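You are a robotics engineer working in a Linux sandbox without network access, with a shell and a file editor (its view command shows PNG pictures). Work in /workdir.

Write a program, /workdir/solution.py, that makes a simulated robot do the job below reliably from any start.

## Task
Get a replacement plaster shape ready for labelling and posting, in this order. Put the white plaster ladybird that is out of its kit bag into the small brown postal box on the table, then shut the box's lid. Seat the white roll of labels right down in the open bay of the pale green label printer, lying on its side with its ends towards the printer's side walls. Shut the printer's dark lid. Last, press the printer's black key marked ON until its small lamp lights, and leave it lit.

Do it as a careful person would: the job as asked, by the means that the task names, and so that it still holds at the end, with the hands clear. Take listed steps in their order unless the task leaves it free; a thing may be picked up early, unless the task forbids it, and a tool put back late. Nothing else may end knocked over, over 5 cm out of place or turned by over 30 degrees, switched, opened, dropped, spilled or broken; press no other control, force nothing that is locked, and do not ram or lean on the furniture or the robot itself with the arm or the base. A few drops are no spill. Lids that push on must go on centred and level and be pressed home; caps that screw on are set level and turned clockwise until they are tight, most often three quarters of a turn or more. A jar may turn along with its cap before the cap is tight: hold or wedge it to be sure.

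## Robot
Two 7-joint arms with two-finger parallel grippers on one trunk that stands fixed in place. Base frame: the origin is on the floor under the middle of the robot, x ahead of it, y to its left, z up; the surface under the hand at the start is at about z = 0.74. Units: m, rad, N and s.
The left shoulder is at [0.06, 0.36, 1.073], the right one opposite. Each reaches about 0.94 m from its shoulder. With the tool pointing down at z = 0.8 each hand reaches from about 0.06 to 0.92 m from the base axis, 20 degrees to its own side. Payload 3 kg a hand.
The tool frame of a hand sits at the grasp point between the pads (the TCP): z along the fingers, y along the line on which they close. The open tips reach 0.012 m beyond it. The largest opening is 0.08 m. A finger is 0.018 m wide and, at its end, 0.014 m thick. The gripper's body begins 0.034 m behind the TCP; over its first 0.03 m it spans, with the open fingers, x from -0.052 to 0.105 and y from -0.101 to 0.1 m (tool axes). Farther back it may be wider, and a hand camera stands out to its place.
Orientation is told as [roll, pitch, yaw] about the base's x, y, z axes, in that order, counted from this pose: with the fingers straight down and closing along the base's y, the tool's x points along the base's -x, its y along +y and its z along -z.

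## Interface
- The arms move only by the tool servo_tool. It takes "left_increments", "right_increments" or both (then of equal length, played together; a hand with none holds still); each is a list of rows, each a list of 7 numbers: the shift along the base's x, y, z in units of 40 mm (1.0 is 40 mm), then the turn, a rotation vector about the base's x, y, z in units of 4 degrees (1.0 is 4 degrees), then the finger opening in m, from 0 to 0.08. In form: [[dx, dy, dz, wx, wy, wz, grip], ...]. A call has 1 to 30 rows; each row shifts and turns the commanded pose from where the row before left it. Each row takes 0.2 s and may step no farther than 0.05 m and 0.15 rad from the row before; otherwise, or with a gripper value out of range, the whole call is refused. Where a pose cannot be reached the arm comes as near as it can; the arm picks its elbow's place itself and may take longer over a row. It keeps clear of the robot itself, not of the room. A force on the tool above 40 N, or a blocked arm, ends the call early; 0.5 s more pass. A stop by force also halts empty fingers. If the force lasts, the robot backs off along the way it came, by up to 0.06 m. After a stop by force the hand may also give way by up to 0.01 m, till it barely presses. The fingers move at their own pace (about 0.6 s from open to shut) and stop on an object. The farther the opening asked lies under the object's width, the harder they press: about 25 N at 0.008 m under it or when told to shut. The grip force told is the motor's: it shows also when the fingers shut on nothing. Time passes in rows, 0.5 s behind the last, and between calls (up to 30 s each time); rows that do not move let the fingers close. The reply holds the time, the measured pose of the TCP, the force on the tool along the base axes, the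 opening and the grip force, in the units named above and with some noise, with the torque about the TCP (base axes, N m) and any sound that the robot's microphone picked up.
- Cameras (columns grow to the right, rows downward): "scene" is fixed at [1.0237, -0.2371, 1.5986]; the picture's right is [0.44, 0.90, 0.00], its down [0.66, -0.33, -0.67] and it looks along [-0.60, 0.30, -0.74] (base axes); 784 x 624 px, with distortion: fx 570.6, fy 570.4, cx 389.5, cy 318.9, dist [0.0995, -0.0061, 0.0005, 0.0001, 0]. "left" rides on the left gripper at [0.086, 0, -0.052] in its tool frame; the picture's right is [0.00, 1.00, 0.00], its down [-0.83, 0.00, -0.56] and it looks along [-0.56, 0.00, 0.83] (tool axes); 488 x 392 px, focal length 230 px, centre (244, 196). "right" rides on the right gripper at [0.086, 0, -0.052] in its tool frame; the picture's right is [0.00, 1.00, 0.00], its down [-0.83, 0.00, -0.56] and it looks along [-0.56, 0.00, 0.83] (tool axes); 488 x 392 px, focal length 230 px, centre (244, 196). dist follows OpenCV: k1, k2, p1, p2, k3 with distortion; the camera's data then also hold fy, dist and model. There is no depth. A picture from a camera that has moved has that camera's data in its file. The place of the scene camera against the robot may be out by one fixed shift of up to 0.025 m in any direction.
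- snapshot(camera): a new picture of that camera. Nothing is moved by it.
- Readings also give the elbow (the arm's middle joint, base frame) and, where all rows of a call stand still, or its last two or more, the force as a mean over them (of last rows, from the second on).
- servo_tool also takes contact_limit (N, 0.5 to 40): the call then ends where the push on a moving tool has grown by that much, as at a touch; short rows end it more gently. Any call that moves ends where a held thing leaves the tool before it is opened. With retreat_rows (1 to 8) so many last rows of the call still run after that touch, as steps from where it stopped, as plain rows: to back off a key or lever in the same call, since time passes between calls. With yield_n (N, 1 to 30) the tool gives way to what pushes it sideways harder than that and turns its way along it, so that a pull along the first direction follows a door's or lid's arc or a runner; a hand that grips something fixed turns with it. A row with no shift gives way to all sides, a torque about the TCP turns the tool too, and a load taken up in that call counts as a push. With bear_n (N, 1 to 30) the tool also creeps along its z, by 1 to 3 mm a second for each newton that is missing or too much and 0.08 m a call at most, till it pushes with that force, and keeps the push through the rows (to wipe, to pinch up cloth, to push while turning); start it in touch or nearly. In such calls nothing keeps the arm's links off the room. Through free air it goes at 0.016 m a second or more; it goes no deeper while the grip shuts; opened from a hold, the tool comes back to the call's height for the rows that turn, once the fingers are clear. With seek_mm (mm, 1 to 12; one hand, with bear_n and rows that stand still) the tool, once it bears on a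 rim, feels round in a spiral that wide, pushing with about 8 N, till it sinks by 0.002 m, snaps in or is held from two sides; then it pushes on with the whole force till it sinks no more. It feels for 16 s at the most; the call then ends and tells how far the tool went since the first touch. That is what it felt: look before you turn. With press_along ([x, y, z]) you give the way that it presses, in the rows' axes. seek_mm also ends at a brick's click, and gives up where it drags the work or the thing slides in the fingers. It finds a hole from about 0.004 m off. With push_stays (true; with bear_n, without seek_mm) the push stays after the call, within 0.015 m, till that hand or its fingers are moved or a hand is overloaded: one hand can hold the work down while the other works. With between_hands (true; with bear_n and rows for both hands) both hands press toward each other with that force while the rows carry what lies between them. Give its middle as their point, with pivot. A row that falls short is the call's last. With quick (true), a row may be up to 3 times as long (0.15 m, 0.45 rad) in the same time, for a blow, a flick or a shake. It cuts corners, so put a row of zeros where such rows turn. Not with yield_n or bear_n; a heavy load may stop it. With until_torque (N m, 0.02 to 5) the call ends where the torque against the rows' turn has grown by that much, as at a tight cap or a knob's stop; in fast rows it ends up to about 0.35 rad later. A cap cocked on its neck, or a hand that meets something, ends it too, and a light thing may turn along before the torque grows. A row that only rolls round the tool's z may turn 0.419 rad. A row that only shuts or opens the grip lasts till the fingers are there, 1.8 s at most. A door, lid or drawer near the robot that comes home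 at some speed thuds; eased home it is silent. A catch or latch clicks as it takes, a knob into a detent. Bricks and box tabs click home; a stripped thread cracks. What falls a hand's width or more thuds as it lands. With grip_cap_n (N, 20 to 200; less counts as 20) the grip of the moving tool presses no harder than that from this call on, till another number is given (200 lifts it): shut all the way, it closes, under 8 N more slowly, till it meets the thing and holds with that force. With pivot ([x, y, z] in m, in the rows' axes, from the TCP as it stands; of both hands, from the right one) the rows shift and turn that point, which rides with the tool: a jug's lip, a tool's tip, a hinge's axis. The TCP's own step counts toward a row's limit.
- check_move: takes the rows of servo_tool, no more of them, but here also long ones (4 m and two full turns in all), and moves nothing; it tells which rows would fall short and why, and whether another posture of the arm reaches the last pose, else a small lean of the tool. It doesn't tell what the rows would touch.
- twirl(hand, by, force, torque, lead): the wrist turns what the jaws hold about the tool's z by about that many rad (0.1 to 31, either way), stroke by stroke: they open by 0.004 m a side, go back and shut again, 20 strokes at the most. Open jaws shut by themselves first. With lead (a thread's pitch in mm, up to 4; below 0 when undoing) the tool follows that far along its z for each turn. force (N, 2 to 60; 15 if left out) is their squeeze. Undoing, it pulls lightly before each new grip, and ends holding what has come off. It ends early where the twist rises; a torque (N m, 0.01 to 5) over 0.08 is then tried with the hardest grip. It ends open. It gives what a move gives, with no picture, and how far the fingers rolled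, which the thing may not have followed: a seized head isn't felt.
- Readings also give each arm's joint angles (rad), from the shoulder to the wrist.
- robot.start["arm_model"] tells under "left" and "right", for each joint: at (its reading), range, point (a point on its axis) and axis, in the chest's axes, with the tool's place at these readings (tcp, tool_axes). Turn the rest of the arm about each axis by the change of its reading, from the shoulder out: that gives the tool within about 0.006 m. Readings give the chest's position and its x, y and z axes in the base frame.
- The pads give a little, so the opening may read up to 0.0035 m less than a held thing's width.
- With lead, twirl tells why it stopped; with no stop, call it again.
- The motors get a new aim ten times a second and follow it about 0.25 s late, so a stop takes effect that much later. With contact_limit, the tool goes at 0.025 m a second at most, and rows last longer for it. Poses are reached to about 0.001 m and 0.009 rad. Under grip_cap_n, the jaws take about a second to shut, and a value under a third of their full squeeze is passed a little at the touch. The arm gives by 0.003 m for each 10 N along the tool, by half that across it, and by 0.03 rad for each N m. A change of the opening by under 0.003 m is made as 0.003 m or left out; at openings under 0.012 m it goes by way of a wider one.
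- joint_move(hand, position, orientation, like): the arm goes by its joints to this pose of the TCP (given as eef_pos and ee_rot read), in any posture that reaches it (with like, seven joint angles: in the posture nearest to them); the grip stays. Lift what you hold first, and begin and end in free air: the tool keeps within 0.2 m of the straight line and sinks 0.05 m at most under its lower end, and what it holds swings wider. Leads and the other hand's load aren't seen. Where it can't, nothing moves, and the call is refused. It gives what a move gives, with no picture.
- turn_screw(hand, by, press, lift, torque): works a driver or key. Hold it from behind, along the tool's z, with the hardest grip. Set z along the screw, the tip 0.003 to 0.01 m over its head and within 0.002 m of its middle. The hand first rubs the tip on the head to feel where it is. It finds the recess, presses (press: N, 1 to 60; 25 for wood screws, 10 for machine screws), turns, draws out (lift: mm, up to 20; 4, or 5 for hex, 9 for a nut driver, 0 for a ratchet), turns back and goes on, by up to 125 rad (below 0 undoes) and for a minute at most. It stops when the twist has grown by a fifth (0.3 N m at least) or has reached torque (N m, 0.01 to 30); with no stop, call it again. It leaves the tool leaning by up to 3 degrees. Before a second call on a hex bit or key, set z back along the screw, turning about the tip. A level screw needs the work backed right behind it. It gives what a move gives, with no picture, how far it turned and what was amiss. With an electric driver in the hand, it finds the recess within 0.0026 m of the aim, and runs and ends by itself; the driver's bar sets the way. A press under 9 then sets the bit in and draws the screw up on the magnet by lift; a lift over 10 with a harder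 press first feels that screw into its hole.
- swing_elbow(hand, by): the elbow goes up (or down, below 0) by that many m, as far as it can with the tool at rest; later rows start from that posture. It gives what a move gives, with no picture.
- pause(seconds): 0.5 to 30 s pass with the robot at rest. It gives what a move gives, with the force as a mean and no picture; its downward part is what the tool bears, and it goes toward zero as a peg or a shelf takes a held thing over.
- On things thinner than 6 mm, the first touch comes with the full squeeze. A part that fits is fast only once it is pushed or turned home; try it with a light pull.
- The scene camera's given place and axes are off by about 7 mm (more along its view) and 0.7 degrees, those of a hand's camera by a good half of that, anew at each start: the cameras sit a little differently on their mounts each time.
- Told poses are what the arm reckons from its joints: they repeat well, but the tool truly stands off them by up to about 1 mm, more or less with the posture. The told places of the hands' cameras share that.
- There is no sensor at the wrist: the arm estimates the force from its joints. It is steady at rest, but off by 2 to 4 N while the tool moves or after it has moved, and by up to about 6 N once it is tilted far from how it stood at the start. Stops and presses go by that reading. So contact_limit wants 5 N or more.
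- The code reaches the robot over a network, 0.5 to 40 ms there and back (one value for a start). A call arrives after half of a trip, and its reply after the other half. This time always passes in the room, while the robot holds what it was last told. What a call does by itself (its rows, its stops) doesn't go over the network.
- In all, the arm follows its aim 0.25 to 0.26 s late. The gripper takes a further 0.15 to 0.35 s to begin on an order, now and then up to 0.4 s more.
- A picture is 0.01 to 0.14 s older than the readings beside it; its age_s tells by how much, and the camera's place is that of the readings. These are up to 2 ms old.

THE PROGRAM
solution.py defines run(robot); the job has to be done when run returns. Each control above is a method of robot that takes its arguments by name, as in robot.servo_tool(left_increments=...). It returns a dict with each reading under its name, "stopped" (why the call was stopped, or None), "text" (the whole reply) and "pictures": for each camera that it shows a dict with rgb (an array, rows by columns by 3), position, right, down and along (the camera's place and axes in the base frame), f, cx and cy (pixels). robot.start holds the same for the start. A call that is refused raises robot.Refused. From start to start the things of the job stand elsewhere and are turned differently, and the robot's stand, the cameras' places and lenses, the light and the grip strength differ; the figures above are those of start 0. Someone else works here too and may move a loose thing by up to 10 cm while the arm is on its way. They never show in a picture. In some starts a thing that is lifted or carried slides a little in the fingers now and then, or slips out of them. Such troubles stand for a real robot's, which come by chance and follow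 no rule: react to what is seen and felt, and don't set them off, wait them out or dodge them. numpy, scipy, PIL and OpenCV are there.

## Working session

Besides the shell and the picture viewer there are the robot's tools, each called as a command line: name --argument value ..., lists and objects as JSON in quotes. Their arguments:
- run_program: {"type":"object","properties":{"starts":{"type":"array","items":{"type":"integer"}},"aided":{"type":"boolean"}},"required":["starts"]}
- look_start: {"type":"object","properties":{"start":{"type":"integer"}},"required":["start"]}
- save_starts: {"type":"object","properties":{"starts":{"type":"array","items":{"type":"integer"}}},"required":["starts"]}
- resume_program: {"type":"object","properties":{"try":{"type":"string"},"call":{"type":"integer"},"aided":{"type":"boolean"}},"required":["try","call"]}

Start 0 reads:
time: 0.0
left_eef_pos: [0.6035, 0.3039, 1.0953]
left_ee_rot: [0.0, 0.0, 0.0]
left_ft_force: [0.0, 0.0, 0.0]
left_ft_torque: [0.0, 0.0, 0.0]
left_width: 0.08
left_finger_force: 0.1
left_joint angles: [0.101, -0.023, 0.002, 2.032, 0.0, 1.133, 0.103]
left_elbow: [0.1348, 0.352, 1.3911]
right_eef_pos: [0.6314, -0.1947, 1.1354]
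right_ee_rot: [0.0, 0.0, -0.002]
right_ft_force: [0.0, 0.0, 0.0]
right_ft_torque: [0.0, 0.0, 0.0]
right_width: 0.08
right_finger_force: 0.0
right_joint angles: [0.199, 0.106, 0.087, 1.768, -0.009, 1.267, 0.29]
right_elbow: [0.172, -0.3301, 1.378]
chest position: [-0.0002, 0.0, 1.0729]
chest axes: [[1.0, -0.0002, 0.0], [0.0002, 1.0, 0.0], [0.0, 0.0, 1.0]]
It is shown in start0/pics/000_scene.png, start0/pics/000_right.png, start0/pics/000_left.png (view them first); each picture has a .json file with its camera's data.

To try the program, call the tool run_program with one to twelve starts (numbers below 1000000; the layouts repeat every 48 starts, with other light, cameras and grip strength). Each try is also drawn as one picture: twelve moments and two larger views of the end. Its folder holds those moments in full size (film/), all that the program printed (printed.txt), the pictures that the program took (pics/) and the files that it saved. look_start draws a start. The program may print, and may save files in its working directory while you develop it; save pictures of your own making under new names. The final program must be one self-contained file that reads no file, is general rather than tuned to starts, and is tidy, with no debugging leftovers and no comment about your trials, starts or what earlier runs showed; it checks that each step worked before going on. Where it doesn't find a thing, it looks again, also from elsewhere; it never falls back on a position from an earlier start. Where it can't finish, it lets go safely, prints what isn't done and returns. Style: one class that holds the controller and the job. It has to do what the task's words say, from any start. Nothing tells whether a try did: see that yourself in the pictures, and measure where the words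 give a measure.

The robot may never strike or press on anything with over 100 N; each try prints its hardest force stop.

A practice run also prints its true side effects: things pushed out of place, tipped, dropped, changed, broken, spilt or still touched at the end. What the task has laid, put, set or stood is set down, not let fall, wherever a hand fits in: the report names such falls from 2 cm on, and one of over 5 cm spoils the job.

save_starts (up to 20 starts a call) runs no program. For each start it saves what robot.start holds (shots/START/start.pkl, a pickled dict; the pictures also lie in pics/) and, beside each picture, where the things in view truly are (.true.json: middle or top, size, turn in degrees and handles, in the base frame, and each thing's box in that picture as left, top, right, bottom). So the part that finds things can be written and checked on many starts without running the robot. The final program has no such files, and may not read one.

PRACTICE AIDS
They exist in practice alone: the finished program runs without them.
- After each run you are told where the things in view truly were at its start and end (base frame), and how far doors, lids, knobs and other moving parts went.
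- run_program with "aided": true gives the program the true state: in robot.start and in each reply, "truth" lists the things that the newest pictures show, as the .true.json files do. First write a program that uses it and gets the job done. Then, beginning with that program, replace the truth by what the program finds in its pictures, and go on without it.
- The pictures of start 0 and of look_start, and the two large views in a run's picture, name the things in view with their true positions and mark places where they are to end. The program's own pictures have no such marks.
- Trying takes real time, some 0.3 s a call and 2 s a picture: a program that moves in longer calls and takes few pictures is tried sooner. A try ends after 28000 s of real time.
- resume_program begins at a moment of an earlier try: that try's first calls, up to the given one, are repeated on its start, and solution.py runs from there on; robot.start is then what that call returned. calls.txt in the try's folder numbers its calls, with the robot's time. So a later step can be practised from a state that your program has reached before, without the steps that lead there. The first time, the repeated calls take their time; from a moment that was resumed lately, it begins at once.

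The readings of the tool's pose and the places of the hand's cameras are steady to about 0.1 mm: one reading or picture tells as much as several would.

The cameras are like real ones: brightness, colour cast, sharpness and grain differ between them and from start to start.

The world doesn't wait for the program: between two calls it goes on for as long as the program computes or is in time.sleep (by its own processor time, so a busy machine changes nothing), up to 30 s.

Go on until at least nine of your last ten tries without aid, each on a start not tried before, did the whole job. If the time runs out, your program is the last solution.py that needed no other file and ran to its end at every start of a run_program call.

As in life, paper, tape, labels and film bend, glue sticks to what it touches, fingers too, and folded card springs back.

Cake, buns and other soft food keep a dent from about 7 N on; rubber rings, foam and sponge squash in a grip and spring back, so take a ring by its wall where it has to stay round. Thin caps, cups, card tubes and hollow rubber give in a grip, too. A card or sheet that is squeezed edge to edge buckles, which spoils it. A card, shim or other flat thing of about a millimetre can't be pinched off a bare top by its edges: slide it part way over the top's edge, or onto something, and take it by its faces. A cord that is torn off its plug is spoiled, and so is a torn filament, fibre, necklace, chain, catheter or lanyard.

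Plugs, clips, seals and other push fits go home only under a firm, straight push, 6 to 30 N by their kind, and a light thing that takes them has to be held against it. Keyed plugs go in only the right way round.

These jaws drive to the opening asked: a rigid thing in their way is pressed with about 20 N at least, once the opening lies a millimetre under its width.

```bash
cd /workdir; ls -laR . | head -50; cat start0/pics/*.json; nproc; free -g; python3 -c "import cv2, scipy, numpy; print(cv2.__version__, scipy.__version__, numpy.__version__)"; pip list 2>/dev/null
```

```text
.:
total 16
drwxr-xr-x  4 agent agent 4096 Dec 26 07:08 .
drwxr-xr-x 22 root  root  4096 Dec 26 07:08 ..
drwxr-xr-x  2 agent agent 4096 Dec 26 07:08 pics
drwxr-xr-x  3 agent agent 4096 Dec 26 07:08 start0

./pics:
total 8
drwxr-xr-x 2 agent agent 4096 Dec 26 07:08 .
drwxr-xr-x 4 agent agent 4096 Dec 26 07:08 ..

./start0:
total 12
drwxr-xr-x 3 agent agent 4096 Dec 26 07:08 .
drwxr-xr-x 4 agent agent 4096 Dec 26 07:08 ..
drwxr-xr-x 2 agent agent 4096 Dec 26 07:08 pics

./start0/pics:
total 1204
drwxr-xr-x 2 agent agent   4096 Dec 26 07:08 .
drwxr-xr-x 3 agent agent   4096 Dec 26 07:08 ..
-rw-r--r-- 1 agent agent    191 Jan  1  1970 000_left.json
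-rw-r--r-- 1 agent agent 290795 Jan  1  1970 000_left.png
-rw-r--r-- 1 agent agent    194 Jan  1  1970 000_right.json
-rw-r--r-- 1 agent agent 216133 Jan  1  1970 000_right.png
-rw-r--r-- 1 agent agent    275 Jan  1  1970 000_scene.json
-rw-r--r-- 1 agent agent 703629 Jan  1  1970 000_scene.png
{"position": [0.517, 0.3036, 1.1462], "right": [0.0, 1.0, -0.002], "down": [0.8266, 0.0011, 0.5628], "along": [0.5628, -0.0017, -0.8266], "f": 230.4, "cx": 244.0, "cy": 196.0, "age_s": 0.044}{"position": [0.544, -0.1942, 1.1861], "right": [0.0009, 1.0, -0.0019], "down": [0.827, 0.0003, 0.5622], "along": [0.5621, -0.0021, -0.827], "f": 230.4, "cx": 244.0, "cy": 196.0, "age_s": 0.026}{"position": [1.0237, -0.2371, 1.5986], "right": [0.4441, 0.896, 0.0], "down": [0.6632, -0.3287, -0.6724], "along": [-0.6024, 0.2986, -0.7402], "f": 570.6, "cx": 389.5, "cy": 318.9, "fy": 570.4, "dist": [0.0995, -0.0061, 0.0005, 0.0001, 0], "model": "radial", "age_s": 0.077}2
               total        used        free      shared  buff/cache   available
Mem:               3           0           3           0           0           3
Swap:              0           0           0
4.12.0 1.16.1 2.3.5
```

View /workdir/start0/pics/000_scene.png

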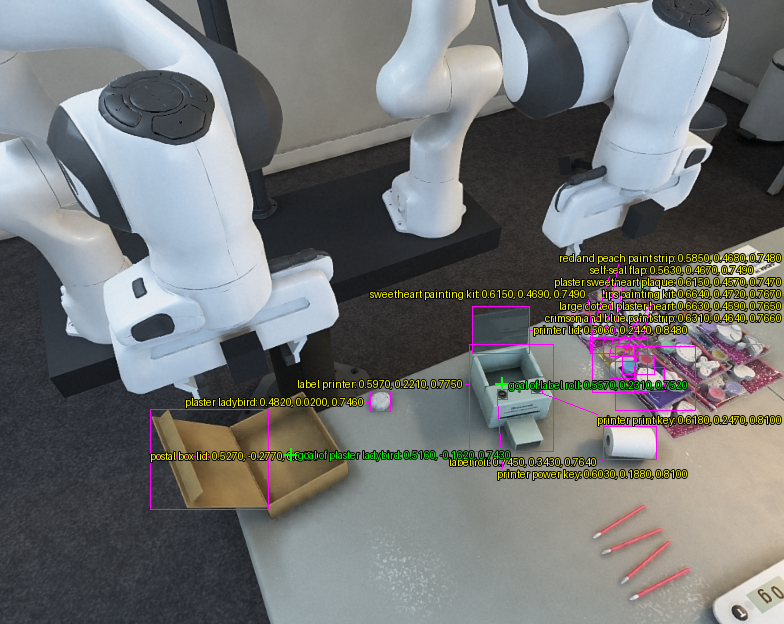

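View /workdir/start0/pics/000_right.png

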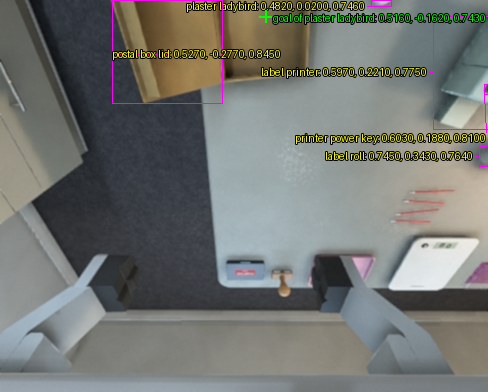

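View /workdir/start0/pics/000_left.png

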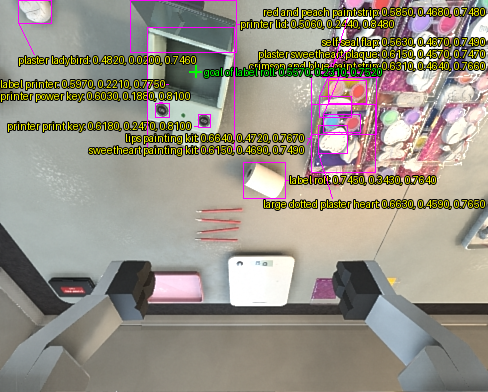

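save_starts --starts '[0,1,2,3,4,5,6,7,8,9,10,11,12,13,14,15,16,17,18,19]'

```text
shots/0: start.pkl, pics/000_scene.true.json, pics/000_right.true.json, pics/000_left.true.json
shots/1: start.pkl, pics/000_scene.true.json, pics/000_right.true.json, pics/000_left.true.json
shots/2: start.pkl, pics/000_scene.true.json, pics/000_right.true.json, pics/000_left.true.json
shots/3: start.pkl, pics/000_scene.true.json, pics/000_right.true.json, pics/000_left.true.json
shots/4: start.pkl, pics/000_scene.true.json, pics/000_right.true.json, pics/000_left.true.json
shots/5: start.pkl, pics/000_scene.true.json, pics/000_right.true.json, pics/000_left.true.json
shots/6: start.pkl, pics/000_scene.true.json, pics/000_right.true.json, pics/000_left.true.json
shots/7: start.pkl, pics/000_scene.true.json, pics/000_right.true.json, pics/000_left.true.json
shots/8: start.pkl, pics/000_scene.true.json, pics/000_right.true.json, pics/000_left.true.json
shots/9: start.pkl, pics/000_scene.true.json, pics/000_right.true.json, pics/000_left.true.json
shots/10: start.pkl, pics/000_scene.true.json, pics/000_right.true.json, pics/000_left.true.json
shots/11: start.pkl, pics/000_scene.true.json, pics/000_right.true.json, pics/000_left.true.json
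shots/12: start.pkl, pics/000_scene.true.json, pics/000_right.true.json, pics/000_left.true.json
shots/13: start.pkl, pics/000_scene.true.json, pics/000_right.true.json, pics/000_left.true.json
shots/14: start.pkl, pics/000_scene.true.json, pics/000_right.true.json, pics/000_left.true.json
shots/15: start.pkl, pics/000_scene.true.json, pics/000_right.true.json, pics/000_left.true.json
shots/16: start.pkl, pics/000_scene.true.json, pics/000_right.true.json, pics/000_left.true.json
shots/17: start.pkl, pics/000_scene.true.json, pics/000_right.true.json, pics/000_left.true.json
shots/18: start.pkl, pics/000_scene.true.json, pics/000_right.true.json, pics/000_left.true.json
shots/19: start.pkl, pics/000_scene.true.json, pics/000_right.true.json, pics/000_left.true.json
```

look_start --start 1

```text
time: 0.0
left_eef_pos: [0.6541, 0.2471, 1.1237]
left_ee_rot: [0.0, 0.0, 0.0]
left_ft_force: [0.0, 0.0, 0.0]
left_ft_torque: [0.0, 0.0, 0.0]
left_width: 0.08
left_finger_force: 0.1
left_joint angles: [0.117, 0.143, 0.077, 1.751, -0.012, 1.248, 0.195]
left_elbow: [0.185, 0.339, 1.374]
right_eef_pos: [0.6354, -0.2419, 1.0746]
right_ee_rot: [0.0, -0.002, 0.0]
right_ft_force: [0.0, 0.0, 0.0]
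right_ft_torque: [0.0, 0.0, 0.0]
right_width: 0.08
right_finger_force: 0.1
right_joint angles: [0.12, 0.115, 0.086, 1.915, -0.01, 1.11, 0.209]
right_elbow: [0.176, -0.3392, 1.3771]
chest position: [-0.0, 0.0001, 1.0729]
chest axes: [[1.0, 0.0002, 0.0], [-0.0002, 1.0, 0.0], [0.0, 0.0, 1.0]]
pictures: runs/002_start1/pics/000_scene.png, runs/002_start1/pics/000_right.png, runs/002_start1/pics/000_left.png
```

save_starts --starts '[20,21,22,23,24,25,26,27,28,29,30,31,32,33,34,35,36,37,38,39]'

```text
shots/20: start.pkl, pics/000_scene.true.json, pics/000_right.true.json, pics/000_left.true.json
shots/21: start.pkl, pics/000_scene.true.json, pics/000_right.true.json, pics/000_left.true.json
shots/22: start.pkl, pics/000_scene.true.json, pics/000_right.true.json, pics/000_left.true.json
shots/23: start.pkl, pics/000_scene.true.json, pics/000_right.true.json, pics/000_left.true.json
shots/24: start.pkl, pics/000_scene.true.json, pics/000_right.true.json, pics/000_left.true.json
shots/25: start.pkl, pics/000_scene.true.json, pics/000_right.true.json, pics/000_left.true.json
shots/26: start.pkl, pics/000_scene.true.json, pics/000_right.true.json, pics/000_left.true.json
shots/27: start.pkl, pics/000_scene.true.json, pics/000_right.true.json, pics/000_left.true.json
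shots/28: start.pkl, pics/000_scene.true.json, pics/000_right.true.json, pics/000_left.true.json
shots/29: start.pkl, pics/000_scene.true.json, pics/000_right.true.json, pics/000_left.true.json
shots/30: start.pkl, pics/000_scene.true.json, pics/000_right.true.json, pics/000_left.true.json
shots/31: start.pkl, pics/000_scene.true.json, pics/000_right.true.json, pics/000_left.true.json
shots/32: start.pkl, pics/000_scene.true.json, pics/000_right.true.json, pics/000_left.true.json
shots/33: start.pkl, pics/000_scene.true.json, pics/000_right.true.json, pics/000_left.true.json
shots/34: start.pkl, pics/000_scene.true.json, pics/000_right.true.json, pics/000_left.true.json
shots/35: start.pkl, pics/000_scene.true.json, pics/000_right.true.json, pics/000_left.true.json
shots/36: start.pkl, pics/000_scene.true.json, pics/000_right.true.json, pics/000_left.true.json
shots/37: start.pkl, pics/000_scene.true.json, pics/000_right.true.json, pics/000_left.true.json
shots/38: start.pkl, pics/000_scene.true.json, pics/000_right.true.json, pics/000_left.true.json
shots/39: start.pkl, pics/000_scene.true.json, pics/000_right.true.json, pics/000_left.true.json
```

```bash
cd /workdir; ls -R shots/0; cat shots/0/pics/000_scene.true.json | python3 -m json.tool --compact | sed 's/},{/},\n{/g'; python3 -c "
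import pickle
d=pickle.load(open('shots/0/start.pkl','rb'))
for k,v in d.items():
    if k=='pictures':
        for c,p in v.items(): print(c,{a:(b if a!='rgb' else b.shape) for a,b in p.items()})
    else: print(k,repr(v))
"
```

```text
shots/0:
pics
start.pkl

shots/0/pics:
000_left.json
000_left.png
000_left.true.json
000_right.json
000_right.png
000_right.true.json
000_scene.json
000_scene.png
000_scene.true.json
{"time_s":0.0,"things":[{"name":"plaster ladybird","centre":[0.482,0.02,0.746],"size":[0.033,0.037,0.013],"yaw":-158.0,"tilt":0,"foot_top_z":[0.74,0.753],"box":[370,391,390,411]},
{"name":"postal box","top":[0.516,-0.162,0.743],"size":[0.148,0.116],"yaw":-174.0},
{"name":"postal box lid","centre":[0.527,-0.277,0.845],"handles":[[0.531,-0.317,0.892]],"moves":"turns","axis":[1.0,0.1,0.0],"pivot":[0.523,-0.229,0.787],"now":130.0,"shut_open":[0.0,130.0],"box":[150,409,268,509]},
{"name":"label roll","centre":[0.745,0.343,0.764],"size":[0.064,0.047,0.047],"yaw":60.0,"tilt":0,"foot_top_z":[0.74,0.787],"box":[603,426,656,459]},
{"name":"label roll bay","top":[0.557,0.231,0.752],"size":[0.086,0.064],"yaw":76.0},
{"name":"printer lid","centre":[0.506,0.244,0.848],"handles":[[0.489,0.248,0.877]],"moves":"turns","axis":[-0.25,-0.97,0.0],"pivot":[0.519,0.241,0.812],"now":110.0,"shut_open":[0.0,110.0],"box":[472,306,529,353]},
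{"name":"printer power key","centre":[0.603,0.188,0.81],"handles":[[0.603,0.188,0.812]],"moves":"slides","axis":[0.0,0.0,-1.0],"now":-0.0,"shut_open":[0.0,0.002],"box":[497,389,507,399]},
{"name":"printer print key","centre":[0.618,0.247,0.81],"handles":[[0.618,0.247,0.812]],"moves":"slides","axis":[0.0,0.0,-1.0],"now":-0.0,"shut_open":[0.0,0.002],"box":[531,383,542,393]},
{"name":"label printer","centre":[0.597,0.221,0.775],"size":[0.104,0.163,0.071],"yaw":76.0,"tilt":0,"foot_top_z":[0.74,0.811],"box":[469,344,553,451]},
{"name":"crimson and blue paint strip","centre":[0.631,0.464,0.766],"size":[0.056,0.021,0.013],"yaw":-93.0,"tilt":0,"foot_top_z":[0.759,0.772],"box":[622,355,654,374]},
{"name":"large dotted plaster heart","centre":[0.663,0.459,0.765],"size":[0.045,0.046,0.012],"yaw":-89.0,"tilt":0,"foot_top_z":[0.759,0.77],"box":[634,367,664,391]},
{"name":"lips painting kit","centre":[0.664,0.472,0.767],"size":[0.092,0.109,0.018],"yaw":-87.0,"tilt":0,"foot_top_z":[0.758,0.776],"box":[615,346,695,410]},
{"name":"plaster sweetheart plaque","centre":[0.615,0.457,0.747],"size":[0.05,0.035,0.012],"yaw":-89.0,"tilt":0,"foot_top_z":[0.741,0.753],"box":[609,356,635,378]},
{"name":"sweetheart painting kit","centre":[0.615,0.469,0.749],"size":[0.09,0.1,0.018],"yaw":-93.0,"tilt":0,"foot_top_z":[0.74,0.758],"box":[592,338,647,392]},
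{"name":"self-seal flap","centre":[0.563,0.467,0.749],"handles":[[0.563,0.467,0.743]],"moves":"turns","axis":[-0.06,-1.0,0.0],"pivot":[0.563,0.467,0.757],"now":0.0,"shut_open":[0.0,165.0],"box":[590,337,629,353]},
{"name":"red and peach paint strip","centre":[0.585,0.468,0.748],"size":[0.056,0.021,0.013],"yaw":-97.0,"tilt":0,"foot_top_z":[0.741,0.754],"box":[603,343,634,361]}]}
stopped None
text 'time: 0.0\nleft_eef_pos: [0.6035, 0.3039, 1.0953]\nleft_ee_rot: [0.0, 0.0, 0.0]\nleft_ft_force: [0.0, 0.0, 0.0]\nleft_ft_torque: [0.0, 0.0, 0.0]\nleft_width: 0.08\nleft_finger_force: 0.1\nleft_joint angles: [0.101, -0.023, 0.002, 2.032, 0.0, 1.133, 0.103]\nleft_elbow: [0.1348, 0.352, 1.3911]\nright_eef_pos: [0.6314, -0.1947, 1.1354]\nright_ee_rot: [0.0, 0.0, -0.002]\nright_ft_force: [0.0, 0.0, 0.0]\nright_ft_torque: [0.0, 0.0, 0.0]\nright_width: 0.08\nright_finger_force: 0.0\nright_joint angles: [0.199, 0.106, 0.087, 1.768, -0.009, 1.267, 0.29]\nright_elbow: [0.172, -0.3301, 1.378]\nchest position: [-0.0002, 0.0, 1.0729]\nchest axes: [[1.0, -0.0002, 0.0], [0.0002, 1.0, 0.0], [0.0, 0.0, 1.0]]'
time 0.0
left_eef_pos [0.6035, 0.3039, 1.0953]
left_ee_rot [0.0, 0.0, 0.0]
left_ft_force [0.0, 0.0, 0.0]
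left_ft_torque [0.0, 0.0, 0.0]
left_width 0.08
left_finger_force 0.1
left_joint angles [0.101, -0.023, 0.002, 2.032, 0.0, 1.133, 0.103]
left_elbow [0.1348, 0.352, 1.3911]
right_eef_pos [0.6314, -0.1947, 1.1354]
right_ee_rot [0.0, 0.0, -0.002]
right_ft_force [0.0, 0.0, 0.0]
right_ft_torque [0.0, 0.0, 0.0]
right_width 0.08
right_finger_force 0.0
right_joint angles [0.199, 0.106, 0.087, 1.768, -0.009, 1.267, 0.29]
right_elbow [0.172, -0.3301, 1.378]
chest position [-0.0002, 0.0, 1.0729]
chest axes [[1.0, -0.0002, 0.0], [0.0002, 1.0, 0.0], [0.0, 0.0, 1.0]]
scene {'position': array([ 1.0237, -0.2371,  1.5986]), 'right': array([0.4441, 0.896 , 0.    ]), 'down': array([ 0.6632, -0.3287, -0.6724]), 'along': array([-0.6024,  0.2986, -0.7402]), 'f': 570.6, 'cx': 389.5, 'cy': 318.9, 'fy': 570.4, 'dist': array([ 0.0995, -0.0061,  0.0005,  0.0001,  0.    ]), 'model': 'radial', 'age_s': 0.077, 'rgb': (624, 784, 3)}
right {'position': array([ 0.544 , -0.1942,  1.1861]), 'right': array([ 9.0e-04,  1.0e+00, -1.9e-03]), 'down': array([8.270e-01, 3.000e-04, 5.622e-01]), 'along': array([ 0.5621, -0.0021, -0.827 ]), 'f': 230.4, 'cx': 244.0, 'cy': 196.0, 'age_s': 0.026, 'rgb': (392, 488, 3)}
left {'position': array([0.517 , 0.3036, 1.1462]), 'right': array([ 0.   ,  1.   , -0.002]), 'down': array([0.8266, 0.0011, 0.5628]), 'along': array([ 0.5628, -0.0017, -0.8266]), 'f': 230.4, 'cx': 244.0, 'cy': 196.0, 'age_s': 0.044, 'rgb': (392, 488, 3)}
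arm_model {'left': {'at': [0.10088, -0.02217, 0.00175, 2.03156, -0.00017, 1.13202, 0.10245], 'range': [[-2.86234, 2.86234], [-1.72788, 1.72788], [-2.86234, 2.86234], [0.10472, 3.03687], [-2.86234, 2.86234], [-0.57596, 3.12414], [-3.64774, 2.07694]], 'point': [[0.06, 0.36, 0.0], [0.06, 0.36, 0.0], [0.053, 0.3607, 0.3159], [0.1351, 0.3523, 0.3178], [0.5158, 0.313, 0.2294], [0.5158, 0.313, 0.2294], [0.6033, 0.304, 0.1224]], 'axis': [[0.0, 0.0, -1.0], [0.1007, 0.9949, 0.0], [0.0221, -0.0022, -0.9998], [0.1025, 0.9947, 0.0], [-0.9006, 0.0928, 0.4246], [0.1025, 0.9947, 0.0001], [-0.0003, -0.0001, 1.0]], 'slides': [False, False, False, False, False, False, False], 'tcp': [0.6034, 0.304, 0.0224], 'tool_axes': [[-1.0, 0.0002, -0.0003], [0.0002, 1.0, 0.0001], [0.0003, 0.0001, -1.0]]}, 'right': {'at': [0.19827, 0.10716, 0.08762, 1.76732, -0.00942, 1.26798, 0.28903], 'range': [[-2.86234, 2.86234], [-1.72788, 1.72788], [-2.86234, 2.86234], [0.10472, 3.03687], [-2.86234, 2.86234], [-0.57596, 3.12414], [-3.64774, 2.07694]], 'point': [[0.06, -0.36, 0.0], [0.06, -0.36, 0.0], [0.0931, -0.3533, 0.3142], [0.1718, -0.3302, 0.3054], [0.547, -0.2198, 0.2695], [0.547, -0.2198, 0.2695], [0.6313, -0.1947, 0.1624]], 'axis': [[0.0, 0.0, 1.0], [-0.1969, 0.9804, 0.0], [0.1048, 0.0211, 0.9943], [-0.2815, 0.9595, 0.0094], [0.915, 0.2713, -0.2986], [-0.2842, 0.9588, 0.0003], [-0.0004, 0.0002, -1.0]], 'slides': [False, False, False, False, False, False, False], 'tcp': [0.6313, -0.1947, 0.0624], 'tool_axes': [[-1.0, 0.0008, 0.0004], [0.0008, 1.0, 0.0002], [-0.0004, 0.0002, -1.0]]}}
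```

save_starts --starts '[40,41,42,43,44,45,46,47]'

```text
shots/40: start.pkl, pics/000_scene.true.json, pics/000_right.true.json, pics/000_left.true.json
shots/41: start.pkl, pics/000_scene.true.json, pics/000_right.true.json, pics/000_left.true.json
shots/42: start.pkl, pics/000_scene.true.json, pics/000_right.true.json, pics/000_left.true.json
shots/43: start.pkl, pics/000_scene.true.json, pics/000_right.true.json, pics/000_left.true.json
shots/44: start.pkl, pics/000_scene.true.json, pics/000_right.true.json, pics/000_left.true.json
shots/45: start.pkl, pics/000_scene.true.json, pics/000_right.true.json, pics/000_left.true.json
shots/46: start.pkl, pics/000_scene.true.json, pics/000_right.true.json, pics/000_left.true.json
shots/47: start.pkl, pics/000_scene.true.json, pics/000_right.true.json, pics/000_left.true.json
```

```bash
cd /workdir; mkdir -p tools v; cat > tools/tab.py <<'E'
import json,glob,pickle
for s in range(48):
    T={}
    for c in ['scene','left','right']:
        try:
            for t in json.load(open(f'shots/{s}/pics/000_{c}.true.json'))['things']: T.setdefault(t['name'],t)
        except FileNotFoundError: pass
    if not T: continue
    g=lambda n,k:T.get(n,{}).get(k)
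    print(s,'bug',g('plaster ladybird','centre'),g('plaster ladybird','size'),g('plaster ladybird','yaw'),'| box',g('postal box','top'),g('postal box','size'),g('postal box','yaw'),g('postal box lid','now'),g('postal box lid','axis'))
    print('    roll',g('label roll','centre'),g('label roll','size'),g('label roll','yaw'),g('label roll','tilt'),'| prn',g('label printer','centre'),g('label printer','size'),g('label printer','yaw'),g('label roll bay','size'),g('printer lid','now'))
E
python3 tools/tab.py
```

```text
0 bug [0.482, 0.02, 0.746] [0.033, 0.037, 0.013] -158.0 | box [0.516, -0.162, 0.743] [0.148, 0.116] -174.0 130.0 [1.0, 0.1, 0.0]
    roll [0.745, 0.343, 0.764] [0.064, 0.047, 0.047] 60.0 0 | prn [0.597, 0.221, 0.775] [0.104, 0.163, 0.071] 76.0 [0.086, 0.064] 110.0
1 bug [0.778, 0.22, 0.746] [0.033, 0.037, 0.013] -106.0 | box [0.448, -0.073, 0.743] [0.148, 0.116] -3.0 130.0 [-1.0, 0.06, 0.0]
    roll [0.782, 0.077, 0.764] [0.064, 0.047, 0.047] 44.0 0 | prn [0.656, 0.014, 0.775] [0.104, 0.163, 0.071] 76.0 [0.086, 0.064] 110.0
2 bug [0.652, -0.05, 0.746] [0.033, 0.037, 0.013] 172.0 | box [0.458, -0.16, 0.743] [0.148, 0.116] -145.0 130.0 [0.82, 0.58, 0.0]
    roll [0.856, 0.156, 0.764] [0.064, 0.047, 0.047] -138.0 0 | prn None None None [0.086, 0.064] 110.0
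3 bug [0.795, 0.202, 0.746] [0.033, 0.037, 0.013] -102.0 | box [0.473, -0.163, 0.743] [0.148, 0.116] 79.0 130.0 [-0.18, -0.98, 0.0]
    roll [0.827, -0.011, 0.764] [0.064, 0.047, 0.047] 175.0 0 | prn [0.644, 0.086, 0.775] [0.104, 0.163, 0.071] 106.0 [0.086, 0.064] 110.0
4 bug [0.497, 0.03, 0.746] [0.033, 0.037, 0.013] -176.0 | box [0.4, -0.088, 0.743] [0.148, 0.116] -132.0 130.0 [0.67, 0.74, 0.0]
    roll [0.735, 0.157, 0.764] [0.064, 0.047, 0.047] 152.0 0 | prn [0.642, 0.009, 0.775] [0.104, 0.163, 0.071] 150.0 [0.086, 0.064] 110.0
5 bug [0.757, 0.123, 0.746] [0.033, 0.037, 0.013] -171.0 | box [0.417, -0.113, 0.743] [0.148, 0.116] -59.0 130.0 [-0.51, 0.86, 0.0]
    roll [0.855, 0.186, 0.764] [0.064, 0.047, 0.047] -17.0 0 | prn [0.601, 0.067, 0.775] [0.104, 0.163, 0.071] -141.0 [0.086, 0.064] 110.0
6 bug [0.568, 0.181, 0.746] [0.033, 0.037, 0.013] -96.0 | box [0.46, -0.105, 0.743] [0.148, 0.116] 126.0 130.0 [0.59, -0.81, 0.0]
    roll [0.839, 0.223, 0.764] [0.064, 0.047, 0.047] -6.0 0 | prn [0.714, 0.141, 0.775] [0.104, 0.163, 0.071] 115.0 [0.086, 0.064] 110.0
7 bug [0.747, 0.207, 0.746] [0.033, 0.037, 0.013] -19.0 | box [0.517, 0.049, 0.743] [0.148, 0.116] 81.0 130.0 [-0.16, -0.99, 0.0]
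    roll [0.759, 0.083, 0.764] [0.064, 0.047, 0.047] 43.0 0 | prn [0.802, -0.138, 0.775] [0.104, 0.163, 0.071] 96.0 None 110.0
8 bug [0.872, 0.177, 0.746] [0.033, 0.037, 0.013] 145.0 | box [0.448, -0.108, 0.743] [0.148, 0.116] 14.0 130.0 [-0.97, -0.24, 0.0]
    roll [0.91, 0.113, 0.764] [0.064, 0.047, 0.047] 79.0 0 | prn None None None None 110.0
9 bug [0.642, 0.263, 0.746] [0.033, 0.037, 0.013] 162.0 | box [0.328, -0.102, 0.743] [0.148, 0.116] 35.0 130.0 [-0.82, -0.58, 0.0]
    roll [0.691, 0.118, 0.764] [0.064, 0.047, 0.047] -111.0 0 | prn [0.678, -0.148, 0.775] [0.104, 0.163, 0.071] -172.0 [0.086, 0.064] 110.0
10 bug [0.769, 0.218, 0.746] [0.033, 0.037, 0.013] 91.0 | box [0.311, -0.059, 0.743] [0.148, 0.116] 138.0 130.0 [0.74, -0.68, 0.0]
    roll [0.773, -0.068, 0.764] [0.064, 0.047, 0.047] 147.0 0 | prn [0.598, -0.101, 0.775] [0.104, 0.163, 0.071] -79.0 [0.086, 0.064] 110.0
11 bug [0.881, 0.185, 0.746] [0.033, 0.037, 0.013] 3.0 | box [0.634, 0.101, 0.743] [0.148, 0.116] 60.0 130.0 [-0.5, -0.87, 0.0]
    roll [0.831, 0.096, 0.764] [0.064, 0.047, 0.047] 44.0 0 | prn [0.769, -0.114, 0.775] [0.104, 0.163, 0.071] 179.0 [0.086, 0.064] 110.0
12 bug [0.691, 0.332, 0.746] [0.033, 0.037, 0.013] -11.0 | box [0.433, -0.023, 0.743] [0.148, 0.116] -8.0 130.0 [-0.99, 0.14, 0.0]
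    roll [0.538, 0.197, 0.764] [0.064, 0.047, 0.047] -178.0 0 | prn [0.632, 0.033, 0.775] [0.104, 0.163, 0.071] -135.0 [0.086, 0.064] 110.0
13 bug [0.644, 0.112, 0.746] [0.033, 0.037, 0.013] 96.0 | box [0.48, 0.047, 0.743] [0.148, 0.116] 115.0 130.0 [0.42, -0.91, 0.0]
    roll [0.658, 0.194, 0.764] [0.064, 0.047, 0.047] -36.0 0 | prn [0.672, -0.055, 0.775] [0.104, 0.163, 0.071] -5.0 None 110.0
14 bug [0.691, 0.267, 0.746] [0.033, 0.037, 0.013] -15.0 | box None None None 130.0 [0.32, -0.95, 0.0]
    roll [0.731, -0.079, 0.764] [0.064, 0.047, 0.047] -71.0 0 | prn [0.569, -0.009, 0.775] [0.104, 0.163, 0.071] 143.0 [0.086, 0.064] 110.0
15 bug [0.585, 0.241, 0.746] [0.033, 0.037, 0.013] -141.0 | box [0.397, -0.1, 0.743] [0.148, 0.116] -129.0 130.0 [0.63, 0.77, 0.0]
    roll [0.74, 0.086, 0.764] [0.064, 0.047, 0.047] 83.0 0 | prn [0.528, 0.078, 0.775] [0.104, 0.163, 0.071] 97.0 [0.086, 0.064] 110.0
16 bug [0.65, 0.216, 0.746] [0.033, 0.037, 0.013] -160.0 | box [0.455, -0.078, 0.743] [0.148, 0.116] 26.0 130.0 [-0.9, -0.43, 0.0]
    roll [0.756, 0.245, 0.764] [0.064, 0.047, 0.047] 132.0 0 | prn [0.68, -0.016, 0.775] [0.104, 0.163, 0.071] 86.0 [0.086, 0.064] 110.0
17 bug [0.84, 0.176, 0.746] [0.033, 0.037, 0.013] 63.0 | box [0.419, -0.2, 0.743] [0.148, 0.116] 163.0 130.0 [0.96, -0.29, 0.0]
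    roll [0.745, 0.147, 0.764] [0.064, 0.047, 0.047] -158.0 0 | prn [0.574, 0.038, 0.775] [0.104, 0.163, 0.071] 120.0 [0.086, 0.064] 110.0
18 bug [0.747, 0.228, 0.746] [0.033, 0.037, 0.013] 102.0 | box [0.494, -0.148, 0.743] [0.148, 0.116] 88.0 130.0 [-0.03, -1.0, 0.0]
    roll [0.898, 0.113, 0.764] [0.064, 0.047, 0.047] 12.0 0 | prn [0.698, -0.011, 0.775] [0.104, 0.163, 0.071] -11.0 [0.086, 0.064] 110.0
19 bug [0.814, 0.184, 0.746] [0.033, 0.037, 0.013] -115.0 | box [0.585, -0.018, 0.743] [0.148, 0.116] 65.0 130.0 [-0.42, -0.91, 0.0]
    roll [0.764, 0.074, 0.764] [0.064, 0.047, 0.047] 77.0 0 | prn [0.702, -0.144, 0.775] [0.104, 0.163, 0.071] -57.0 [0.086, 0.064] 110.0
20 bug [0.778, 0.339, 0.746] [0.033, 0.037, 0.013] 126.0 | box [0.542, -0.06, 0.743] [0.148, 0.116] -151.0 130.0 [0.88, 0.48, 0.0]
    roll [0.737, 0.245, 0.764] [0.064, 0.047, 0.047] 81.0 0 | prn [0.645, 0.11, 0.775] [0.104, 0.163, 0.071] 36.0 [0.086, 0.064] 110.0
21 bug [0.559, 0.295, 0.746] [0.033, 0.037, 0.013] 39.0 | box [0.365, -0.125, 0.743] [0.148, 0.116] -5.0 130.0 [-1.0, 0.09, 0.0]
    roll [0.631, 0.211, 0.764] [0.064, 0.047, 0.047] 166.0 0 | prn None None None [0.086, 0.064] 110.0
22 bug [0.597, 0.276, 0.746] [0.033, 0.037, 0.013] 106.0 | box [0.469, -0.108, 0.743] [0.148, 0.116] -173.0 130.0 [0.99, 0.12, 0.0]
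    roll [0.725, 0.26, 0.764] [0.064, 0.047, 0.047] 146.0 0 | prn [0.696, 0.062, 0.775] [0.104, 0.163, 0.071] -31.0 [0.086, 0.064] 110.0
23 bug [0.895, 0.203, 0.746] [0.033, 0.037, 0.013] -165.0 | box [0.54, -0.189, 0.743] [0.148, 0.116] -141.0 130.0 [0.78, 0.63, 0.0]
    roll [0.804, 0.235, 0.764] [0.064, 0.047, 0.047] -44.0 0 | prn [0.705, 0.027, 0.775] [0.104, 0.163, 0.071] 147.0 [0.086, 0.064] 110.0
24 bug [0.836, 0.224, 0.746] [0.033, 0.037, 0.013] 177.0 | box [0.424, -0.035, 0.743] [0.148, 0.116] -171.0 130.0 [0.99, 0.16, 0.0]
    roll [0.721, 0.318, 0.764] [0.064, 0.047, 0.047] 25.0 0 | prn [0.76, 0.118, 0.775] [0.104, 0.163, 0.071] 32.0 [0.086, 0.064] 110.0
25 bug [0.871, 0.172, 0.746] [0.033, 0.037, 0.013] 4.0 | box [0.455, -0.158, 0.743] [0.148, 0.116] -59.0 130.0 [-0.52, 0.86, 0.0]
    roll [0.644, 0.048, 0.764] [0.064, 0.047, 0.047] -21.0 0 | prn None None None None 110.0
26 bug [0.694, 0.169, 0.746] [0.033, 0.037, 0.013] 25.0 | box [0.537, -0.113, 0.743] [0.148, 0.116] 110.0 130.0 [0.35, -0.94, 0.0]
    roll [0.883, 0.132, 0.764] [0.064, 0.047, 0.047] -8.0 0 | prn None None None [0.086, 0.064] 110.0
27 bug [0.783, 0.329, 0.746] [0.033, 0.037, 0.013] 92.0 | box [0.477, -0.099, 0.743] [0.148, 0.116] 123.0 130.0 [0.54, -0.84, 0.0]
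    roll [0.704, 0.239, 0.764] [0.064, 0.047, 0.047] -107.0 0 | prn [0.598, 0.071, 0.775] [0.104, 0.163, 0.071] 16.0 [0.086, 0.064] 110.0
28 bug [0.71, 0.257, 0.746] [0.033, 0.037, 0.013] 61.0 | box [0.442, -0.117, 0.743] [0.148, 0.116] -77.0 130.0 [-0.22, 0.98, 0.0]
    roll [0.822, 0.059, 0.764] [0.064, 0.047, 0.047] -54.0 0 | prn [0.615, 0.001, 0.775] [0.104, 0.163, 0.071] 18.0 None 110.0
29 bug [0.64, 0.175, 0.746] [0.033, 0.037, 0.013] -42.0 | box [0.422, -0.056, 0.743] [0.148, 0.116] -176.0 130.0 [1.0, 0.07, 0.0]
    roll [0.735, 0.03, 0.764] [0.064, 0.047, 0.047] -66.0 0 | prn [0.71, -0.104, 0.775] [0.104, 0.163, 0.071] -131.0 [0.086, 0.064] 110.0
30 bug [0.861, 0.232, 0.746] [0.033, 0.037, 0.013] 127.0 | box [0.42, -0.04, 0.743] [0.148, 0.116] -14.0 130.0 [-0.97, 0.23, 0.0]
    roll [0.758, 0.255, 0.764] [0.064, 0.047, 0.047] 37.0 0 | prn [0.692, 0.009, 0.775] [0.104, 0.163, 0.071] 152.0 [0.086, 0.064] 110.0
31 bug [0.617, 0.29, 0.746] [0.033, 0.037, 0.013] -132.0 | box [0.457, -0.124, 0.743] [0.148, 0.116] -105.0 130.0 [0.26, 0.97, 0.0]
    roll [0.602, 0.119, 0.764] [0.064, 0.047, 0.047] 46.0 0 | prn [0.643, -0.027, 0.775] [0.104, 0.163, 0.071] 57.0 None 110.0
32 bug [0.576, 0.201, 0.746] [0.033, 0.037, 0.013] -158.0 | box [0.411, -0.036, 0.743] [0.148, 0.116] 45.0 130.0 [-0.71, -0.7, 0.0]
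    roll [0.773, 0.158, 0.764] [0.064, 0.047, 0.047] -59.0 0 | prn [0.655, -0.052, 0.775] [0.104, 0.163, 0.071] -5.0 [0.086, 0.064] 110.0
33 bug [0.63, 0.204, 0.746] [0.033, 0.037, 0.013] 102.0 | box [0.479, -0.124, 0.743] [0.148, 0.116] -129.0 130.0 [0.63, 0.77, 0.0]
    roll [0.867, 0.034, 0.764] [0.064, 0.047, 0.047] 93.0 0 | prn [0.756, -0.138, 0.775] [0.104, 0.163, 0.071] -109.0 None 110.0
34 bug [0.679, 0.066, 0.746] [0.033, 0.037, 0.013] 110.0 | box [0.463, -0.153, 0.743] [0.148, 0.116] -103.0 130.0 [0.23, 0.97, 0.0]
    roll [0.906, 0.072, 0.764] [0.064, 0.047, 0.047] -67.0 0 | prn [0.778, -0.022, 0.775] [0.104, 0.163, 0.071] -105.0 [0.086, 0.064] 110.0
35 bug [0.78, 0.165, 0.746] [0.033, 0.037, 0.013] -23.0 | box [0.37, -0.149, 0.743] [0.148, 0.116] 39.0 130.0 [-0.78, -0.62, 0.0]
    roll [0.772, -0.057, 0.764] [0.064, 0.047, 0.047] -160.0 0 | prn None None None None 110.0
36 bug [0.713, 0.336, 0.746] [0.033, 0.037, 0.013] -108.0 | box [0.473, -0.094, 0.743] [0.148, 0.116] -141.0 130.0 [0.78, 0.63, 0.0]
    roll [0.821, 0.114, 0.764] [0.064, 0.047, 0.047] -67.0 0 | prn [0.67, -0.004, 0.775] [0.104, 0.163, 0.071] -28.0 [0.086, 0.064] 110.0
37 bug [0.857, 0.215, 0.746] [0.033, 0.037, 0.013] -48.0 | box [0.491, -0.221, 0.743] [0.148, 0.116] -45.0 130.0 [-0.71, 0.7, 0.0]
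    roll [0.743, 0.007, 0.764] [0.064, 0.047, 0.047] -119.0 0 | prn None None None None 110.0
38 bug [0.588, 0.169, 0.746] [0.033, 0.037, 0.013] 81.0 | box [0.422, -0.037, 0.743] [0.148, 0.116] -67.0 130.0 [-0.4, 0.92, 0.0]
    roll [0.611, 0.048, 0.764] [0.064, 0.047, 0.047] -147.0 0 | prn [0.713, -0.088, 0.775] [0.104, 0.163, 0.071] -142.0 [0.086, 0.064] 110.0
39 bug [0.577, 0.032, 0.746] [0.033, 0.037, 0.013] -14.0 | box [0.412, -0.092, 0.743] [0.148, 0.116] 159.0 130.0 [0.94, -0.35, 0.0]
    roll [0.795, -0.008, 0.764] [0.064, 0.047, 0.047] -144.0 0 | prn None None None [0.086, 0.064] 110.0
40 bug [0.796, -0.003, 0.746] [0.033, 0.037, 0.013] -65.0 | box [0.547, -0.191, 0.743] [0.148, 0.116] 41.0 130.0 [-0.76, -0.65, 0.0]
    roll [0.826, -0.126, 0.764] [0.064, 0.047, 0.047] -175.0 0 | prn [0.611, 0.014, 0.775] [0.104, 0.163, 0.071] -150.0 [0.086, 0.064] 110.0
41 bug [0.676, 0.175, 0.746] [0.033, 0.037, 0.013] 166.0 | box [0.482, -0.072, 0.743] [0.148, 0.116] 48.0 130.0 [-0.67, -0.74, 0.0]
    roll [0.873, -0.081, 0.764] [0.064, 0.047, 0.047] 48.0 0 | prn [0.681, -0.109, 0.775] [0.104, 0.163, 0.071] -135.0 [0.086, 0.064] 110.0
42 bug [0.613, 0.188, 0.746] [0.033, 0.037, 0.013] -166.0 | box [0.443, -0.142, 0.743] [0.148, 0.116] 122.0 130.0 [0.53, -0.85, 0.0]
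    roll [0.745, -0.122, 0.764] [0.064, 0.047, 0.047] 6.0 0 | prn [0.568, -0.004, 0.775] [0.104, 0.163, 0.071] 10.0 [0.086, 0.064] 110.0
43 bug [0.564, 0.251, 0.746] [0.033, 0.037, 0.013] 172.0 | box [0.343, -0.046, 0.743] [0.148, 0.116] -160.0 130.0 [0.94, 0.35, 0.0]
    roll [0.752, 0.21, 0.764] [0.064, 0.047, 0.047] 93.0 0 | prn [0.673, 0.003, 0.775] [0.104, 0.163, 0.071] -152.0 [0.086, 0.064] 110.0
44 bug [0.703, 0.17, 0.746] [0.033, 0.037, 0.013] 173.0 | box [0.456, -0.131, 0.743] [0.148, 0.116] 84.0 130.0 [-0.1, -0.99, 0.0]
    roll [0.763, 0.052, 0.764] [0.064, 0.047, 0.047] -69.0 0 | prn None None None [0.086, 0.064] 110.0
45 bug [0.819, 0.045, 0.746] [0.033, 0.037, 0.013] -57.0 | box [0.481, -0.167, 0.743] [0.148, 0.116] 10.0 130.0 [-0.99, -0.17, 0.0]
    roll [0.856, -0.1, 0.764] [0.064, 0.047, 0.047] -161.0 0 | prn [0.615, 0.001, 0.775] [0.104, 0.163, 0.071] 8.0 [0.086, 0.064] 110.0
46 bug [0.705, 0.311, 0.746] [0.033, 0.037, 0.013] -75.0 | box [0.492, 0.028, 0.743] [0.148, 0.116] 61.0 130.0 [-0.48, -0.88, 0.0]
    roll [0.892, 0.083, 0.764] [0.064, 0.047, 0.047] -158.0 0 | prn [0.811, -0.118, 0.775] [0.104, 0.163, 0.071] -141.0 [0.086, 0.064] 110.0
47 bug [0.836, 0.166, 0.746] [0.033, 0.037, 0.013] 0.0 | box [0.491, -0.031, 0.743] [0.148, 0.116] 159.0 130.0 [0.93, -0.35, 0.0]
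    roll [0.778, 0.309, 0.764] [0.064, 0.047, 0.047] 17.0 0 | prn [0.594, 0.152, 0.775] [0.104, 0.163, 0.071] 14.0 None 110.0
```

```bash
cd /workdir; cat > tools/mont.py <<'E'
import sys,cv2,numpy as np
out=sys.argv[1]; cols=int(sys.argv[2]); sc=float(sys.argv[3]); fs=sys.argv[4:]
ims=[]
for f in fs:
    im=cv2.imread(f); im=cv2.resize(im,None,fx=sc,fy=sc,interpolation=cv2.INTER_AREA if sc<1 else cv2.INTER_CUBIC)
    cv2.putText(im,f[-34:],(3,14),0,0.45,(0,255,255),1); ims.append(im)
h=max(i.shape[0] for i in ims); w=max(i.shape[1] for i in ims)
rows=(len(ims)+cols-1)//cols
M=np.zeros((rows*h,cols*w,3),np.uint8)
for k,i in enumerate(ims): M[k//cols*h:k//cols*h+i.shape[0],k%cols*w:k%cols*w+i.shape[1]]=i
cv2.imwrite(out,M)
E
python3 tools/mont.py v/m.png 3 0.8 shots/{1,2,3,4,5,6,7,8,9}/pics/000_scene.png; python3 tools/mont.py v/m2.png 3 0.8 shots/{10,11,12,13,14,15,16,17,18}/pics/000_scene.png
```

```text
(no output)
```

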